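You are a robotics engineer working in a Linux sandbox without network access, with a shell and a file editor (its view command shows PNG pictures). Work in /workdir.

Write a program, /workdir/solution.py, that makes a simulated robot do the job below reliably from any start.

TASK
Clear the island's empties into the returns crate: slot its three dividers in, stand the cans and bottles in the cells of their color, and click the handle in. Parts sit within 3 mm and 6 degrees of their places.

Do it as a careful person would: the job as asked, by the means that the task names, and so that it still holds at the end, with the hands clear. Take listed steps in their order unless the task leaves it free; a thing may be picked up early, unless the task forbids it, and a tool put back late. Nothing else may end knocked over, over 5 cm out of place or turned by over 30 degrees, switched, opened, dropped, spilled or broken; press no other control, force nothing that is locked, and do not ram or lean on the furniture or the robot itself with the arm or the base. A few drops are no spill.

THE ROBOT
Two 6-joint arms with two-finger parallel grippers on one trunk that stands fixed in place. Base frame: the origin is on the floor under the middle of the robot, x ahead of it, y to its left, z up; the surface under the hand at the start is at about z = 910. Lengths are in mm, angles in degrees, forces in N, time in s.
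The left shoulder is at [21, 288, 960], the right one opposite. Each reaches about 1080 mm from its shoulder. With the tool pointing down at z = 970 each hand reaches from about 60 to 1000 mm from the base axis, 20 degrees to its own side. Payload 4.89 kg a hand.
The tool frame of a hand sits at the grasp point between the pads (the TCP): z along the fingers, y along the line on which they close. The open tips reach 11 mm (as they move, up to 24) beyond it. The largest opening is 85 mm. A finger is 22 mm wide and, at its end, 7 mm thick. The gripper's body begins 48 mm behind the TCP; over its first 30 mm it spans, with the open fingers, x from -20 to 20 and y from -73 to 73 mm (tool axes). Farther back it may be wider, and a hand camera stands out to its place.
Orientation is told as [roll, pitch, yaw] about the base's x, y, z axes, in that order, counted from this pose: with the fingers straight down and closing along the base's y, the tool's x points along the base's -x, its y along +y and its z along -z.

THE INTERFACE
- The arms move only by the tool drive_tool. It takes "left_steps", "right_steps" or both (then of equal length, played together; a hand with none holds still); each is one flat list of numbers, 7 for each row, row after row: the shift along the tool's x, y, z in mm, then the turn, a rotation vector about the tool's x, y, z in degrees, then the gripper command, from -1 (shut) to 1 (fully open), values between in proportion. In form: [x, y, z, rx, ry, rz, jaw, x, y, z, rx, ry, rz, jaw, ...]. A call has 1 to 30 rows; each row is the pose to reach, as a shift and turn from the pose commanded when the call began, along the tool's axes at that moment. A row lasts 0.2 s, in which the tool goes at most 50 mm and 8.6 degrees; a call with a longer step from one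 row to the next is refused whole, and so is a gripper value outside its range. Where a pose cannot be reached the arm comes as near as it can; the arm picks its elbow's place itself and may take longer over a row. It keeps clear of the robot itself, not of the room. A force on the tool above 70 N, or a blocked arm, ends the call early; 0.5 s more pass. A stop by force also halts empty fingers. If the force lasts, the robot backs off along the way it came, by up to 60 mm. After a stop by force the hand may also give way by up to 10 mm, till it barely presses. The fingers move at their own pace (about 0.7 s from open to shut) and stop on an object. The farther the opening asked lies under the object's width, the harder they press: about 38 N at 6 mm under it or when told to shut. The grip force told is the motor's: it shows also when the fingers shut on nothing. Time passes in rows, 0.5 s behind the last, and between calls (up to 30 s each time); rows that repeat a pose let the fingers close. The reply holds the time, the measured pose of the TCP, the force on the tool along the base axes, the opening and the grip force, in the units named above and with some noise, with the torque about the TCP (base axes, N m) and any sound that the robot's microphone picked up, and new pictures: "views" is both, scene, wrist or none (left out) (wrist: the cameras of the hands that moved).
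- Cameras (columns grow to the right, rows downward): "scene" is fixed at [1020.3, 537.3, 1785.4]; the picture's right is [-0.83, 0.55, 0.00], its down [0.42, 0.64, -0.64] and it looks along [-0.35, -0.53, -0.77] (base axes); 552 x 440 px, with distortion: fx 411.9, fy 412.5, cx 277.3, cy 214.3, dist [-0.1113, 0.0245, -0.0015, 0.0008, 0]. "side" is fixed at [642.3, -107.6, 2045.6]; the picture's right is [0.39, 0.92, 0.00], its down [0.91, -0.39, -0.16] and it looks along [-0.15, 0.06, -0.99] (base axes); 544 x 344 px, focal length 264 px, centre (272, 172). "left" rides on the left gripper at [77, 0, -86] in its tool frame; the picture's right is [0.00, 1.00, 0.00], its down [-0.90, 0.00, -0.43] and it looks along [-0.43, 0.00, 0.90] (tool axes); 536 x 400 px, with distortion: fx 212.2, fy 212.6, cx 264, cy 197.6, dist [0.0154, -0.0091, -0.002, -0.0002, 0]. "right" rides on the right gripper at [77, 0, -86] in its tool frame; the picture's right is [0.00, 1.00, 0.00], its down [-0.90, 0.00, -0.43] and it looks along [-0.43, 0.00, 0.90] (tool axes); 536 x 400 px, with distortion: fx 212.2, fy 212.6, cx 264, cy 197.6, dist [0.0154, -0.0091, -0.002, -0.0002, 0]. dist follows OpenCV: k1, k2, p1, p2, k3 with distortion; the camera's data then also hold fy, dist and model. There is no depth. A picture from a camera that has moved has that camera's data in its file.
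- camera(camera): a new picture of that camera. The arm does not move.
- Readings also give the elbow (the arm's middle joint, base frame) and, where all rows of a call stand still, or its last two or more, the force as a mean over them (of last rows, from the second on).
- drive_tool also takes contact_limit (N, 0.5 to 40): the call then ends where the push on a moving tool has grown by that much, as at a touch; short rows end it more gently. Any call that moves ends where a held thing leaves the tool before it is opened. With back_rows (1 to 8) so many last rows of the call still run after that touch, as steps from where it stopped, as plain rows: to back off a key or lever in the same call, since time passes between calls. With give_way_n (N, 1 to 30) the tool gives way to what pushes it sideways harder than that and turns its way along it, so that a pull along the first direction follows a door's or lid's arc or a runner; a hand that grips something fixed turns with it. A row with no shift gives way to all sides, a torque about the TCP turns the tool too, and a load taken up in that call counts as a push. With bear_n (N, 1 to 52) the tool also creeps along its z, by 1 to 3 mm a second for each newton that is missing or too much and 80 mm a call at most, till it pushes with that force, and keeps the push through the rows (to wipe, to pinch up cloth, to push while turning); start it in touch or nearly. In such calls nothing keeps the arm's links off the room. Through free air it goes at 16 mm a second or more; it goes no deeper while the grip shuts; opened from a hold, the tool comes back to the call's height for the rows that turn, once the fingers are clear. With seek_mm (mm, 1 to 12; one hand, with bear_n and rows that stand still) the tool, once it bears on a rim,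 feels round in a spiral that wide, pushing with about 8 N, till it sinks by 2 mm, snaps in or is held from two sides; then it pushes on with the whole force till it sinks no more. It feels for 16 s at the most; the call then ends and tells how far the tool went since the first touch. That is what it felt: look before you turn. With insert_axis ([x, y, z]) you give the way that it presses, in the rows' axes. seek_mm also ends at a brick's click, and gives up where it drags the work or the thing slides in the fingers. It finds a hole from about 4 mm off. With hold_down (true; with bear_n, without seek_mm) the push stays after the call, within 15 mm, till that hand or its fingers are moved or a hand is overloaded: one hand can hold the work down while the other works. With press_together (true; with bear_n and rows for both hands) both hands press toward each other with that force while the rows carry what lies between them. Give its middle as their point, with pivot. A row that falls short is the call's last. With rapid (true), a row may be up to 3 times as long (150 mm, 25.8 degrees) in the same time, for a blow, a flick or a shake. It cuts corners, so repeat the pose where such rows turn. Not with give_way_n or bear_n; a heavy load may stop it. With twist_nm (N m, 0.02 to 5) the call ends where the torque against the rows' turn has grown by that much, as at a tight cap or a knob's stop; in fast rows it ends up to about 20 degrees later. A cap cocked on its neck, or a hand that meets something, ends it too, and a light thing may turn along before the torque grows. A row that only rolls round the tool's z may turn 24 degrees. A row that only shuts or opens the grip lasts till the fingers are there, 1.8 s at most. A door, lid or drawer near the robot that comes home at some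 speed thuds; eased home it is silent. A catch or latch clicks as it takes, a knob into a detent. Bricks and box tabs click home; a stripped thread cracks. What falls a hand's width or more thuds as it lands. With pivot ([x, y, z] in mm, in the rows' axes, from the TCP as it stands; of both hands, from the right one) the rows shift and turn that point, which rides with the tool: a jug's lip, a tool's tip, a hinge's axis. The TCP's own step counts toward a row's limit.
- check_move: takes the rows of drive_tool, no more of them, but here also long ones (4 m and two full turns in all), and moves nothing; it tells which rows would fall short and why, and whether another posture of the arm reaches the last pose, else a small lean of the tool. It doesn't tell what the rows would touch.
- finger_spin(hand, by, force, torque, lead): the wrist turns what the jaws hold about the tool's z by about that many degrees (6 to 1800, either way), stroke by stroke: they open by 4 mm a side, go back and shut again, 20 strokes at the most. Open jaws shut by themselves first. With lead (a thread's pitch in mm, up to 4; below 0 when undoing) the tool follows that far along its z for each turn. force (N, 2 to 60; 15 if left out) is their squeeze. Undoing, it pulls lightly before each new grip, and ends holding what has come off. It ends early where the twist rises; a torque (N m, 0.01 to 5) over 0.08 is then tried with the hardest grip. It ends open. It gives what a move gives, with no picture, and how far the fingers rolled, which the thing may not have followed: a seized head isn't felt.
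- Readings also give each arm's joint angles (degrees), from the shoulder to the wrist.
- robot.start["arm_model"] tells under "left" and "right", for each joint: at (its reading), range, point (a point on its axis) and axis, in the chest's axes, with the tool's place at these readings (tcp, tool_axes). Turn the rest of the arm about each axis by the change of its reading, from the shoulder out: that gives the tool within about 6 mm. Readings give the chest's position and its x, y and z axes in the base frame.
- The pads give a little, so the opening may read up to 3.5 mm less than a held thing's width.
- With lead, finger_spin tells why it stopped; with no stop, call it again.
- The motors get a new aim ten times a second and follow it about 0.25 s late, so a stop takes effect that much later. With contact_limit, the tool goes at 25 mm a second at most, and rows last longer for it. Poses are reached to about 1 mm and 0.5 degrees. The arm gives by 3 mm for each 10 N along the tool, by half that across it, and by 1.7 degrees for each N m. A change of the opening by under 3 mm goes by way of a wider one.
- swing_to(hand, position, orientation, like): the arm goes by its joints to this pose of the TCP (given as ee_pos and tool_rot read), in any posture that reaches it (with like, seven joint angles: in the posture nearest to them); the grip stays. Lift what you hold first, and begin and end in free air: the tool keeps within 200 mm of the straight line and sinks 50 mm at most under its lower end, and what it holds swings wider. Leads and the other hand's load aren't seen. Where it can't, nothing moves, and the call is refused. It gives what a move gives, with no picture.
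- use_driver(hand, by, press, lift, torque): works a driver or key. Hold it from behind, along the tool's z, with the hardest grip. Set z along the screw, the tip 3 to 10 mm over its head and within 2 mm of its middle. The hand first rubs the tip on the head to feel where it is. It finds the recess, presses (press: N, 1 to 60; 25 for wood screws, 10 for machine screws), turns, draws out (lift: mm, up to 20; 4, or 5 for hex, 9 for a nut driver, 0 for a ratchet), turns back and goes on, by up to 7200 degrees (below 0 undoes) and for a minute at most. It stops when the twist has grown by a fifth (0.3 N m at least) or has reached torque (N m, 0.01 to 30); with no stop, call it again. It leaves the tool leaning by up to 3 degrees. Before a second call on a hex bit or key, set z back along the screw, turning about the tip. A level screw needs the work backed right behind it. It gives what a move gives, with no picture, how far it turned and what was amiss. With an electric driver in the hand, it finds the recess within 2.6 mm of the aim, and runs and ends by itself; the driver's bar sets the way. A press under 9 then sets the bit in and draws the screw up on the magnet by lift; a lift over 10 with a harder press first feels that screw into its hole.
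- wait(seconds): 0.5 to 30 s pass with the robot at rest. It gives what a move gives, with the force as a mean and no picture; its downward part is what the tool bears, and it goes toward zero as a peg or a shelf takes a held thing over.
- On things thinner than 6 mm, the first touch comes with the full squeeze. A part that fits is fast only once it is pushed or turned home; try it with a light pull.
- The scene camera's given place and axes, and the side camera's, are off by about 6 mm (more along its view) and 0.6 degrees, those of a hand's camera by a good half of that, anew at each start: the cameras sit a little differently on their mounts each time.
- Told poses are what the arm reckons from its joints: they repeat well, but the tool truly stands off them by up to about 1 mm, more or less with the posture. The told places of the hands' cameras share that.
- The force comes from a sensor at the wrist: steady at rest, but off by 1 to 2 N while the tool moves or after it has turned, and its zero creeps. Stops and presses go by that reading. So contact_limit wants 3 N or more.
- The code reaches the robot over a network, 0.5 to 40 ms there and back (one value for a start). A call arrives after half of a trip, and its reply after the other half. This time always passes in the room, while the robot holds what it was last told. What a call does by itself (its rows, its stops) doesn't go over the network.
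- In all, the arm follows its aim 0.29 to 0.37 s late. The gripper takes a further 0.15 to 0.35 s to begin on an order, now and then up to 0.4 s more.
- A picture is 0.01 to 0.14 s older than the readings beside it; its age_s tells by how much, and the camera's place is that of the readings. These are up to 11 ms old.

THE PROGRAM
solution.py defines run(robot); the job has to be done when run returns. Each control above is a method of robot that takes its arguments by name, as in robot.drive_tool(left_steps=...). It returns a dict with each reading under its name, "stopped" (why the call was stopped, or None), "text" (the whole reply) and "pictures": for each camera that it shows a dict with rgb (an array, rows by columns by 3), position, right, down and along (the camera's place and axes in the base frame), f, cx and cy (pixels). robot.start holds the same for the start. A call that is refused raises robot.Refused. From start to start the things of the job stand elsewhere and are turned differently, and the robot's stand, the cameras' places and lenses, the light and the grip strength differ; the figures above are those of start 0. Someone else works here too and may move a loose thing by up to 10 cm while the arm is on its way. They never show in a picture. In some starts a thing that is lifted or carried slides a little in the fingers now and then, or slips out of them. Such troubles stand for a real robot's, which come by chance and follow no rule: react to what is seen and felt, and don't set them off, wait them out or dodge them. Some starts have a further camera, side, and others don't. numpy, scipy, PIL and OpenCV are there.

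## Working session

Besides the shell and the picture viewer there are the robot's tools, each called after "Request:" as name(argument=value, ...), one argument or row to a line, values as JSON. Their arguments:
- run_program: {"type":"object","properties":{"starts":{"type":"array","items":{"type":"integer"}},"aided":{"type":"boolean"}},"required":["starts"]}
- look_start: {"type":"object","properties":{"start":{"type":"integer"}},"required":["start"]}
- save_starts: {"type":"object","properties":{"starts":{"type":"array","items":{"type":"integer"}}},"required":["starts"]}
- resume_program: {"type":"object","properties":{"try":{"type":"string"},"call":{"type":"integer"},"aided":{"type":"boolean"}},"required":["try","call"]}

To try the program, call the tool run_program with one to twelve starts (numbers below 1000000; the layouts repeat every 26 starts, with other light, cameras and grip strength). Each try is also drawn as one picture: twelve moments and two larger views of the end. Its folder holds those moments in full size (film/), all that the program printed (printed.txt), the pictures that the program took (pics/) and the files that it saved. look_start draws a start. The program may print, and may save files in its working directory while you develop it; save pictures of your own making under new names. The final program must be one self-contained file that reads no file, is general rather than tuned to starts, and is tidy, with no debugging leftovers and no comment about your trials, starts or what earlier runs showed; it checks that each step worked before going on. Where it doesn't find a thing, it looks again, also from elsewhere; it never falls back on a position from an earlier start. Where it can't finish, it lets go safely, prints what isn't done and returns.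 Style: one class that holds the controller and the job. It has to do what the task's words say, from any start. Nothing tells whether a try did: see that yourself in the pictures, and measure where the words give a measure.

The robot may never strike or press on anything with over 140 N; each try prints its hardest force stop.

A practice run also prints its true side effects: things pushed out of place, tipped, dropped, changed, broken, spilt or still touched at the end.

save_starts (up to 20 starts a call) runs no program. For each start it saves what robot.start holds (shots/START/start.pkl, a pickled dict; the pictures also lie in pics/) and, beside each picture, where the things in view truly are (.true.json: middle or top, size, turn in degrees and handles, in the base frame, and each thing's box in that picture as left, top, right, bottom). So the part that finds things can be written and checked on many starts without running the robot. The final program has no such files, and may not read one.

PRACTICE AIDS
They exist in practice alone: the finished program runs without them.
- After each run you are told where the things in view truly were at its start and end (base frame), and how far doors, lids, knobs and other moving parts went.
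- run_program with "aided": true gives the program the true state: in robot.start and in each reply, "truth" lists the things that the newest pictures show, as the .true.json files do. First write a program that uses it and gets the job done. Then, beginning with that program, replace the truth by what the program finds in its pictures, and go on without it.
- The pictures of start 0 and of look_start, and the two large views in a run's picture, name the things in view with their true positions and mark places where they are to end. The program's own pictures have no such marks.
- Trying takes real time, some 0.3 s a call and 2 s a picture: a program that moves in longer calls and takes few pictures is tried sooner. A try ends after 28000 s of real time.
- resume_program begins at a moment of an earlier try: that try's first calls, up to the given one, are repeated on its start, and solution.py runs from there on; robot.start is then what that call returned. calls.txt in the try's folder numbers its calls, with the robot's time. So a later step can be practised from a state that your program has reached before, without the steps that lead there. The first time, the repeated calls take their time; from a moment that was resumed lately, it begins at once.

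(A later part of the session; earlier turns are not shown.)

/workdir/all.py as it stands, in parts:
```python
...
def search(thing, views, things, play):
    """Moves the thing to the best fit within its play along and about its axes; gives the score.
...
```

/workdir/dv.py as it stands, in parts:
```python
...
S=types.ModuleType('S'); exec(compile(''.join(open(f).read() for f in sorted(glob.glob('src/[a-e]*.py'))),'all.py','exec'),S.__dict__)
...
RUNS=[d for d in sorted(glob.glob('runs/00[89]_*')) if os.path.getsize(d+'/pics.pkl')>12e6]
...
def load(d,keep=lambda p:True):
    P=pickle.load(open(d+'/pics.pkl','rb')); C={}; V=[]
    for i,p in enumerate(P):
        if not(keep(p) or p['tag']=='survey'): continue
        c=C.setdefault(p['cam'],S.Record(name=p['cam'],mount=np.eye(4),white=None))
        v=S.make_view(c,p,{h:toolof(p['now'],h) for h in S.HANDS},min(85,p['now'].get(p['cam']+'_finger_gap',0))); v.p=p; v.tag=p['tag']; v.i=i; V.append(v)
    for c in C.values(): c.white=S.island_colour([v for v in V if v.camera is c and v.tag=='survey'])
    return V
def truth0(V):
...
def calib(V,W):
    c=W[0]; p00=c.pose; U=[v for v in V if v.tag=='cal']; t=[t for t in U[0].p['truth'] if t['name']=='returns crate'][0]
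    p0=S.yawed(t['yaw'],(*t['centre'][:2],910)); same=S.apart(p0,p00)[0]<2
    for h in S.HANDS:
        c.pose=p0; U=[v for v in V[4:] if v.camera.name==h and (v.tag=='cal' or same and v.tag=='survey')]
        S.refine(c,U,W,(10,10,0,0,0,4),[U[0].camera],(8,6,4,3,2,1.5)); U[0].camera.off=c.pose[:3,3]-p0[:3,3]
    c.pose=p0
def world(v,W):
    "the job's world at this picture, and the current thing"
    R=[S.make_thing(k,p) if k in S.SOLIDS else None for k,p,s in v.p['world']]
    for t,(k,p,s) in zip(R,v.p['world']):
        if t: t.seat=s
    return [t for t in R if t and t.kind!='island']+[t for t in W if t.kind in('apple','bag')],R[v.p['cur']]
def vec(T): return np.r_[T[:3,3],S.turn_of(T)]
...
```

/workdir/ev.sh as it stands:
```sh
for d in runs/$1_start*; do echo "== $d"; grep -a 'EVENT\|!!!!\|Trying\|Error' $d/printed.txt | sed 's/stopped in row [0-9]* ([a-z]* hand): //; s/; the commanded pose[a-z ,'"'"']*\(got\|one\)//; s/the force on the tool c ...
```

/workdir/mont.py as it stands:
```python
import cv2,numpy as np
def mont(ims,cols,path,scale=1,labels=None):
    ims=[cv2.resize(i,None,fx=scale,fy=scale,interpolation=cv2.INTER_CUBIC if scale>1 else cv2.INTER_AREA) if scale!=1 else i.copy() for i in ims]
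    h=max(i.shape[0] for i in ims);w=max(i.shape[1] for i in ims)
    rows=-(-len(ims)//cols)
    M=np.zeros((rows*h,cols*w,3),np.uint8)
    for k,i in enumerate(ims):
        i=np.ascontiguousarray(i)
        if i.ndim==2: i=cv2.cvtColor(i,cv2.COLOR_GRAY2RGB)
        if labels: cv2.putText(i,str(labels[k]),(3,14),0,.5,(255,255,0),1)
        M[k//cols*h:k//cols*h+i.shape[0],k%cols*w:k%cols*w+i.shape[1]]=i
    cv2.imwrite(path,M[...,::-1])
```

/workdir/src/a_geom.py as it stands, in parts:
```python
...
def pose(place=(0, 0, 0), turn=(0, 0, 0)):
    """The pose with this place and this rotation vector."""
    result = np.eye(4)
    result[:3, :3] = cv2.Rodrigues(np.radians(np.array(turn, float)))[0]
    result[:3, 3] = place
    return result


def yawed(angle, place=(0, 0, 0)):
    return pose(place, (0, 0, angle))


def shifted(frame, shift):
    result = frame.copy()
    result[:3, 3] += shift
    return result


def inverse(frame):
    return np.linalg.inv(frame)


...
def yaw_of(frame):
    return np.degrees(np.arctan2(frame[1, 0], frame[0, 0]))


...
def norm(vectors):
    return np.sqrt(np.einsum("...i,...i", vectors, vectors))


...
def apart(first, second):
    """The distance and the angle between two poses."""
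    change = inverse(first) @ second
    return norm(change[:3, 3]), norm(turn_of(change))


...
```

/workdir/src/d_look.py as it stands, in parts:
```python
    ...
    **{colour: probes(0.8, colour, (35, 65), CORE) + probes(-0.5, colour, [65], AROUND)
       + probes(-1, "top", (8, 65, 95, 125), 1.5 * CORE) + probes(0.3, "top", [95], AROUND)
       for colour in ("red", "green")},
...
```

View /workdir/v/a.png

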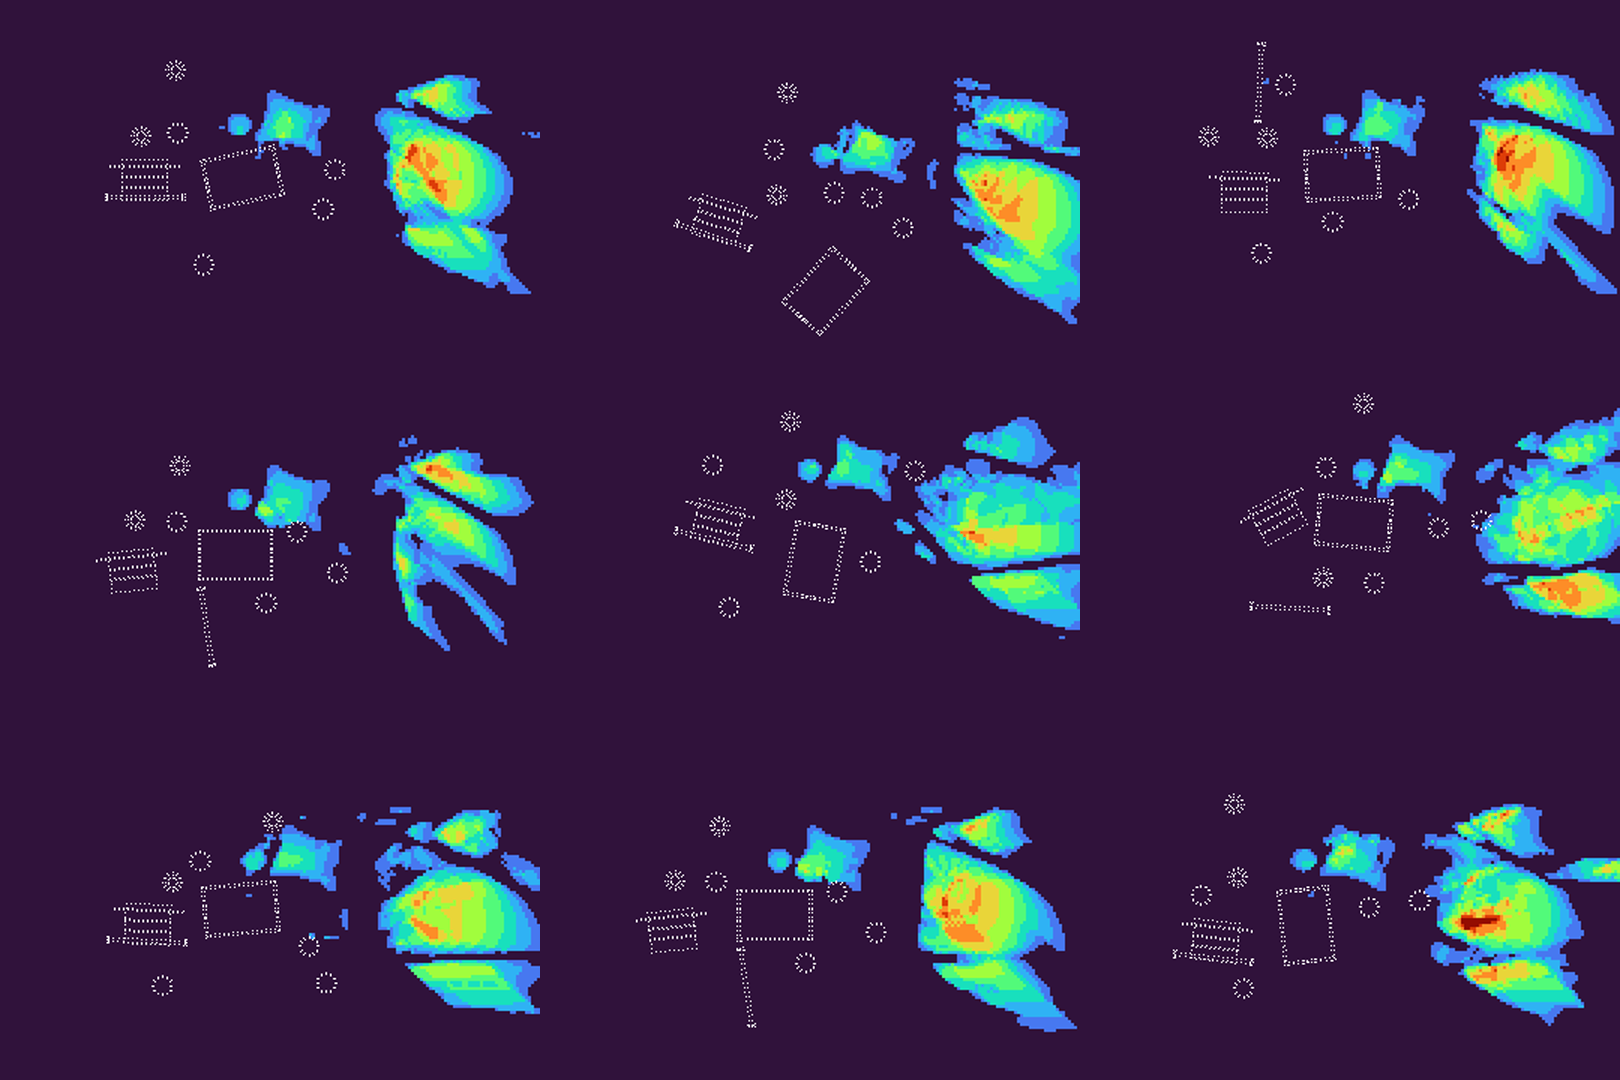

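```bash
cd /workdir && sed -i 's/ + probes(0.3, "top", \[95\], AROUND)//' src/d_look.py && cat > m8.py <<'E'
from dv import *
import collections
R=collections.defaultdict(list); rng=np.random.default_rng(0)
for d in RUNS:
    V=load(d,lambda p:p['tag'] in['cal','hover','done']); W0=truth0(V); calib(V,W0); last={}
    for v in V:
        if v.tag not in('hover','done'): continue
        W,t=world(v,W0); k=t.kind; c=W[0]; kk='can' if k in('red','green') else k
        C=[x for x in v.p['truth'] if x['name']=='returns crate']
        if not C or S.apart(t.pose,c.pose)[0]>290: continue
        p0=S.shifted(S.yawed(C[0]['yaw'],(*C[0]['centre'][:2],910)),v.camera.off)
        c.pose=p0@S.yawed(rng.uniform(-1,1),(*rng.uniform(-3,3,2),0))
        q=S.search(c,[v],W,(8,8,0,0,0,3)); e=vec(S.inverse(p0)@c.pose)[[0,1,5]]; R['crate',v.tag,kk].append(np.r_[q,e])
        if abs(e).max()>2 or q<.4: print(d,v.i,k,v.tag,'crate',q,e)
        C=[x for x in v.p['truth'] if S.norm(x['centre']-t.pose[:3,3])<12]
        if C and k in S.ROUND:
            if v.tag=='done':
                p0=S.yawed(S.yaw_of(v.tool),C[0]['centre']+v.camera.off); q=S.search(t,[v],W,(8,8,0,0,0,0)); e=vec(S.inverse(p0)@t.pose)[:3]
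            else:
                p0=t.pose.copy(); p0[:3,3]=C[0]['centre']+v.camera.off;  q=S.search(t,[v],W,(6,0,10,0,6,0)); e=vec(S.inverse(p0)@t.pose)[[0,2,4]]; e[2]=abs(e[2])-C[0]['tilt']
            R['thing',v.tag,kk].append(np.r_[q,e])
            if v.tag=='done' and abs(e).max()>2 or q<.3: print(d,v.i,k,v.tag,q,e)
for k in sorted(R):
    r=np.array(R[k]); print(k,len(r),'q',np.percentile(r[:,0],[0,50,100]),'mean',r[:,1:].mean(0),'std',r[:,1:].std(0),'max',abs(r[:,1:]).max(0))
E
time python m8.py | tail -40; for d in runs/009_start{2,13,24,34,35,45,49,68}; do grep -a -B1 -A4 'before click' $d/printed.txt | sed 's/stopped in.*asked/touch/; s/; the commanded pose[a-z ,]*//' | cut -c1-140 | tr '\n' '|' | tr -s ' '; echo; done
```

```text
runs/008_start9 35 short hover crate 0.3323434322971065 [-0.36 -1.01 -0.2 ]
runs/008_start9 36 short hover crate 0.22277644537866326 [-2.48 -5.32 -1.54]
runs/008_start9 37 short hover crate 0.21831657960883677 [-4.92 -1.63  0.66]
runs/009_start10 57 red hover crate 0.38008445993308315 [-0.28 -0.21 -0.02]
runs/009_start10 58 red done crate 0.34570938941590457 [-0.7   0.54  0.42]
runs/009_start13 52 red done crate 0.3595839927182126 [-0.41  0.25 -0.16]
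runs/009_start15 46 red hover crate 0.3675823846626459 [ 0.53  0.58 -0.16]
runs/009_start15 75 handle done crate 0.44988800919449123 [ 6.55 -0.69 -0.12]
runs/009_start2 51 red hover crate 0.3438516131076758 [-0.65 -0.12  0.27]
runs/009_start2 52 red done crate 0.30983396790646306 [-0.78  0.18  0.47]
runs/009_start24 51 red hover crate 0.34575056707551566 [-0.17  0.14 -0.12]
runs/009_start24 52 red done crate 0.34050808563741897 [-0.41  0.16  0.01]
runs/009_start24 57 red done crate 0.09862352419947858 [-1.39  0.84 -0.11]
runs/009_start24 79 handle done crate 0.5335491801678338 [ 7.47  0.36 -0.37]
runs/009_start34 57 red done crate 0.3724827218899333 [-0.61  1.03  0.13]
runs/009_start34 71 bottle hover crate 0.38128424197492183 [0.36 0.74 0.01]
runs/009_start35 51 red hover crate 0.39221346506598687 [-0.07  0.51  0.42]
runs/009_start48 51 red hover crate 0.329864065902983 [-0.61  0.91  0.07]
runs/009_start48 52 red done crate 0.2852072925094548 [-0.82  0.72  0.04]
runs/009_start48 56 bottle hover crate 0.3744023048378689 [-0.17 -0.26 -0.38]
runs/009_start48 67 red hover crate 0.4540667138986772 [ 2.42 -6.82  2.72]
runs/009_start49 51 red hover crate 0.36806369497917085 [-0.61 -1.15 -0.81]
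runs/009_start49 52 red done crate 0.33277907617662184 [-1.38 -0.24 -0.26]
runs/009_start68 52 red hover crate 0.39127153698051553 [ 0.02  1.04 -0.01]
runs/009_start68 53 red done crate 0.3536010445509048 [-0.39  0.13 -0.5 ]
('crate', 'done', 'bottle') 27 q [0.45 0.54 0.64] mean [-0.08  0.1  -0.02] std [0.27 0.46 0.23] max [0.84 1.47 0.39]
('crate', 'done', 'can') 56 q [0.1  0.59 0.71] mean [-0.16  0.33  0.03] std [0.53 0.87 0.48] max [1.44 5.61 3.02]
('crate', 'done', 'handle') 11 q [0.44 0.5  0.58] mean [ 1.69  0.03 -0.06] std [3.11 0.43 0.26] max [7.47 0.83 0.45]
('crate', 'done', 'long') 19 q [0.6  0.68 0.71] mean [ 0.05 -0.01 -0.  ] std [0.27 0.28 0.24] max [0.55 0.62 0.45]
('crate', 'done', 'short') 32 q [0.57 0.69 0.78] mean [-0.13 -0.09 -0.08] std [0.24 0.39 0.26] max [0.64 0.89 0.75]
('crate', 'hover', 'bottle') 27 q [0.37 0.58 0.67] mean [-0.07  0.13 -0.  ] std [0.34 0.47 0.25] max [0.81 1.16 0.65]
('crate', 'hover', 'can') 61 q [0.33 0.55 0.7 ] mean [0.12 0.11 0.03] std [0.57 1.02 0.43] max [2.42 6.82 2.72]
('crate', 'hover', 'crate') 1 q [0.64 0.64 0.64] mean [1.49 0.09 0.53] std [0. 0. 0.] max [1.49 0.09 0.53]
('crate', 'hover', 'handle') 17 q [0.31 0.52 0.69] mean [-0.38 -0.04  0.06] std [0.43 2.2  0.43] max [0.99 8.06 1.12]
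('crate', 'hover', 'long') 20 q [0.6  0.68 0.71] mean [ 0.11 -0.1  -0.06] std [0.29 0.2  0.24] max [0.95 0.46 0.46]
('crate', 'hover', 'short') 58 q [0.   0.7  0.78] mean [-0.61 -0.34  0.02] std [2.66 1.48 0.77] max [14.84  7.58  3.28]
('thing', 'done', 'bottle') 27 q [0.52 0.66 0.86] mean [-0.06 -0.11  0.  ] std [0.45 0.49 0.  ] max [1.05 1.15 0.  ]
('thing', 'done', 'can') 56 q [0.56 0.71 0.84] mean [-0.02  0.04  0.  ] std [0.62 0.56 0.  ] max [1.57 1.59 0.  ]
('thing', 'hover', 'bottle') 27 q [0.42 0.53 0.63] mean [ 0.66 -0.5   0.59] std [1.24 1.29 0.9 ] max [4.15 2.99 3.63]
('thing', 'hover', 'can') 61 q [0.43 0.57 0.71] mean [ 0.25 -0.59  0.85] std [1.36 1.87 1.25] max [ 4.13 11.66  4.56]
 hover gap 11.9 38.1 handle off [ 0. 0. -0.2] 0.3 tilt 0 | before click 1.1249464697659732 [-0.5, 0.1, 1.4]| t566.5 r hover EVENT None snap err [0.1 0.4 6.2] at [ 633.8 195.4 1136.5] F [1.0, 2.5, 11.3] gap 11.9 37.5| pull 0 0.2 [-0.8, 0.1, -1.2]| pull 1 0.3 [-0.8, 0.1, -3.8]| pull 2 0.4 [-0.6, 0.6, -5.9]|
 hover gap 11.9 33.5 handle off [-0.6 -0.2 0.1] -0.1 tilt 0 | before click 1.3063838648931778 [0.2, 0.0, 2.3]| t602.1 r hover EVENT None snap err [ 0.3 -0.4 6.1] at [ 631.6 222.8 1136.2] F [2.8, -0.1, 11.6] gap 11.9 33.4| pull 0 0.1 [1.9, -2.2, 0.6]| pull 1 0.5 [1.2, -1.3, -3.1]| pull 2 0.8 [0.2, -0.2, -5.9]|
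 t667.2 r hover EVENT None snap err [-0.1 0.5 0.6] at [ 665.9 127.5 1136.9] F [-0.9, 1.1, 2.2] gap 12.0 37.8| before click 0.6249464697659732 [-0.9, 1.1, 2.2]| pull 0 0.5 [-0.8, 0.3, -0.1]| pull 1 0.7 [-1.3, 1.8, -2.5]| pull 2 0.7 [-1.2, -0.1, -3.7]| done handle off [0. 0. 0.] 0.0 tilt 0 |
 hover gap 12.2 32.4 handle off [-0.1 -0.3 -0.3] 0.1 tilt 0 | before click 0.7697839479183131 [0.4, 0.1, 1.6]| t688.1 l hover EVENT None snap err [-0.1 0.1 6. ] at [ 747.9 86.9 1135.9] F [1.0, -0.4, 13.5] gap 12.2 32.4| pull 0 -0.0 [-0.5, 0.7, 0.2]| pull 1 -0.0 [-1.4, 1.2, -2.9]| pull 2 0.2 [-0.3, 1.0, -5.3]|
 t680.4 r hover EVENT None snap err [0.3 0. 0.3] at [ 793.7 18.7 1136.6] F [1.4, 0.6, 2.6] gap 12.0 36.3| before click 0.32494646976579133 [1.4, 0.6, 2.6]| pull 0 0.3 [0.6, 0.4, 2.6]| pull 1 0.3 [-1.1, -0.5, -0.8]| pull 2 0.5 [-0.9, -0.6, -3.1]| done handle off [ 0. -0. 0.] -0.0 tilt 0 |

 t647.7 l hover EVENT None snap err [0.3 0.1 0.9] at [ 680.7 164.3 1136.8] F [0.4, -0.2, 1.5] gap 12.0 35.9| before click 0.8697839479182221 [0.4, -0.2, 1.5]| pull 0 0.8 [0.3, 0.3, 2.7]| pull 1 0.8 [0.2, -0.2, 0.5]| pull 2 0.8 [-0.4, -0.6, -2.9]| done handle off [0. 0. 0.] 0.0 tilt 0 |
 hover gap 11.9 31.7 handle off [-0.2 -0.1 -4.2] -0.2 tilt 0 !!!! | before click 0.712312720126647 [0.6, 0.7, 2.9]| t773.6 r hover EVENT None snap err [-0.3 -0.1 5.7] at [ 720. 55.9 1139.8] F [0.7, 0.2, 9.4] gap 11.9 32.5| pull 0 -0.3 [0.0, -0.5, -0.3]| pull 1 -0.2 [-0.6, -1.4, -3.4]| pull 2 -0.1 [0.1, -1.2, -6.3]|
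real	2m7.540s
user	2m6.517s
sys	0m0.626s
```

```bash
cd /workdir && grep -a -v '^$' runs/009_start68/printed.txt | sed -n '/^handle/,$p' | sed 's/stopped in row [0-9]* ([a-z]* hand): //; s/; the commanded pose[a-z ,]*//' | cut -c1-200 | head -34; echo; grep -a -v '^$' runs/009_start15/printed.txt | tail -22 | cut -c1-200 | head -12; tail -5 runs/009_start15/calls.txt | cut -c1-300; grep -a -h -B2 -A3 'left the tool' runs/00[89]_start{10,13,22}/printed.txt | cut -c1-260
```

```text
handle right tilt 0 x 0 cost 43 t 586.7 cpu 102
   near handle off [0. 0. 0.] 0.0 tilt 0  
   t601.9 r near EVENT the force on the tool passed its limit at 70 N (the readings are from after the stop)None   err [-0.1 -0.7  5.4] at [ 926.2 -107.6  948.8] F [-2.2, -0.3, 5.5] gap 0.0 25.5
   grip 0.0 25.5 False
Trying again: the fingers missed the handle.
   wait None 31.9 0.2
   recover handle off [0.5 5.4 0. ] 1.0 tilt 0 !!!! 
   inspect handle off [0. 0. 0.] -0.0 tilt 0  
handle right tilt 0 x 0 cost 43 t 614.6 cpu 106
   near handle off [0. 0. 0.] -0.0 tilt 0  
   grip 13.3 31.8 True
   t629.7 r hover EVENT the held thing left the toolNone   err [151.5 285.   -3. ] at [ 931.5 -105.   977.7] F [-0.2, -0.1, -0.3] gap 0.0 22.6
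Trying again: the right hand didn't arrive: the held thing left the tool.
   wait None 0.0 23.1
   recover handle off [ -0.5   7.9 -34. ] -1.6 tilt 0 !!!! 
   inspect handle off [-0.  0.  0.] 0.0 tilt 0  
handle right tilt 0 x 0 cost 43 t 639.3 cpu 109
   near handle off [-0.  0.  0.] 0.0 tilt 0  
   t650.8 r near EVENT the held thing left the toolNone   err [ 0.1 -0.1  4.6] at [ 937.3 -101.9  948. ] F [-0.2, -0.9, 1.4] gap 0.0 25.7
   grip 0.0 25.7 False
Trying again: the fingers missed the handle.
   wait None 31.9 0.1
   recover handle off [ 0.1 -8.9  0. ] -2.0 tilt 0 !!!! 
   inspect handle off [-0.  0.  0.] -0.0 tilt 0  
handle right tilt 0 x 0 cost 43 t 663.0 cpu 112
   near handle off [-0.  0.  0.] -0.0 tilt 0  
   t674.5 r near EVENT the held thing left the toolNone   err [ 0.  -1.  -0.4] at [945.1 -98.4 943. ] F [0.3, 0.5, -0.1] gap 0.0 25.5
   grip 0.0 25.5 False
Trying again: the fingers missed the handle.
   wait None 31.9 0.1
   recover handle off [ -0.1 -17.5   0. ] -0.0 tilt 0 !!!! 
   inspect handle off [-0.  0.  0.] -0.0 tilt 0  
handle right tilt 0 x 0 cost 44 t 687.1 cpu 115
   near handle off [-0.  0.  0.] -0.0 tilt 0  

  File "solution.py", line 1042, in run
    x.work()
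    ~~~~~~^^
  File "solution.py", line 955, in work
    self.check_stage(kinds)
    ~~~~~~~~~~~~~~~~^^^^^^^
  File "solution.py", line 1023, in check_stage
    s.tag='stage'; s.cur=s.crate; s.look_at(s.crate,HANDS,400,15)
                                  ~~~~~~~~~^^^^^^^^^^^^^^^^^^^^^^
  File "solution.py", line 771, in look_at
    hand = self.go_to_first((o.hand, o.tool, o) for o in cheapest(options)[:5]).hand
           ~~~~~~~~~~~~~~~~^^^^^^^^^^^^^^^^^^^^^^^^^^^^^^^^^^^^^^^^^^^^^^^^^^^^
249 643.0 s drive_tool
250 644.3 s drive_tool
251 646.0 s drive_tool
252 646.8 s drive_tool
253 653.1 s drive_tool
   near short off [0. 0. 0.] 0.0 tilt 0  
   grip 4.8 29.0 True
   t164.6 l hover EVENT stopped in row 3 (left hand): the held thing left the tool; the commanded pose is now the measured one None   err [ -49.9 -302.7  -30.5] at [ 687.5  -42.5 1021. ] F [-0.1, -0.2, 0.1] gap 0.0 22.9
Trying again: the left hand didn't arrive: stopped in row 3 (left hand): the held thing left the tool; the commanded pose is now the measured one.
   wait None 0.0 23.2
   recover short off [-27.2   3.2 -45.7] 0.1 tilt 0 !!!! 
   inspect short off [0. 0. 0.] 0.0 tilt 0  
--
   near handle off [0. 0. 0.] 0.0 tilt 0  
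   grip 11.9 34.3 True
   t568.4 r hover EVENT stopped in row 10 (right hand): the held thing left the tool; the commanded pose is now the measured one None   err [  74.  -126.6  -16.7] at [ 705.3   96.6 1155.4] F [1.3, -1.6, -0.6] gap 0.0 27.0
Trying again: the right hand didn't arrive: stopped in row 10 (right hand): the held thing left the tool; the commanded pose is now the measured one.
   wait None 0.0 27.9
   recover handle off [  91.1   55.1 -217.4] -3.8 tilt 0 !!!! 
   inspect handle off [0. 0. 0.] 0.0 tilt 0  
--
   near short off [-0.  0.  0.] -0.0 tilt 0  
   grip 4.8 28.9 True
   t160.6 r hover EVENT stopped in row 10 (right hand): the held thing left the tool; the commanded pose is now the measured one None   err [-57.4 -57.9  12.9] at [ 769.7  -47.5 1063.3] F [-0.4, -0.9, 0.1] gap 0.0 22.8
Trying again: the right hand didn't arrive: stopped in row 10 (right hand): the held thing left the tool; the commanded pose is now the measured one.
   wait None 0.0 22.5
   recover short off [  80.5   26.9 -122.6] -46.0 tilt 92 !!!! {'name': 'short divider', 'centre': [799.0, -80.0, 917.0], 'size': [151.0, 5.0, 62.0], 'yaw': 49.0, 'tilt': 92, 'foot_top_z': [910.0, 924.0]}
   inspect short off [26.8 12.9  0. ] -2.0 tilt 0 !!!! 
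```

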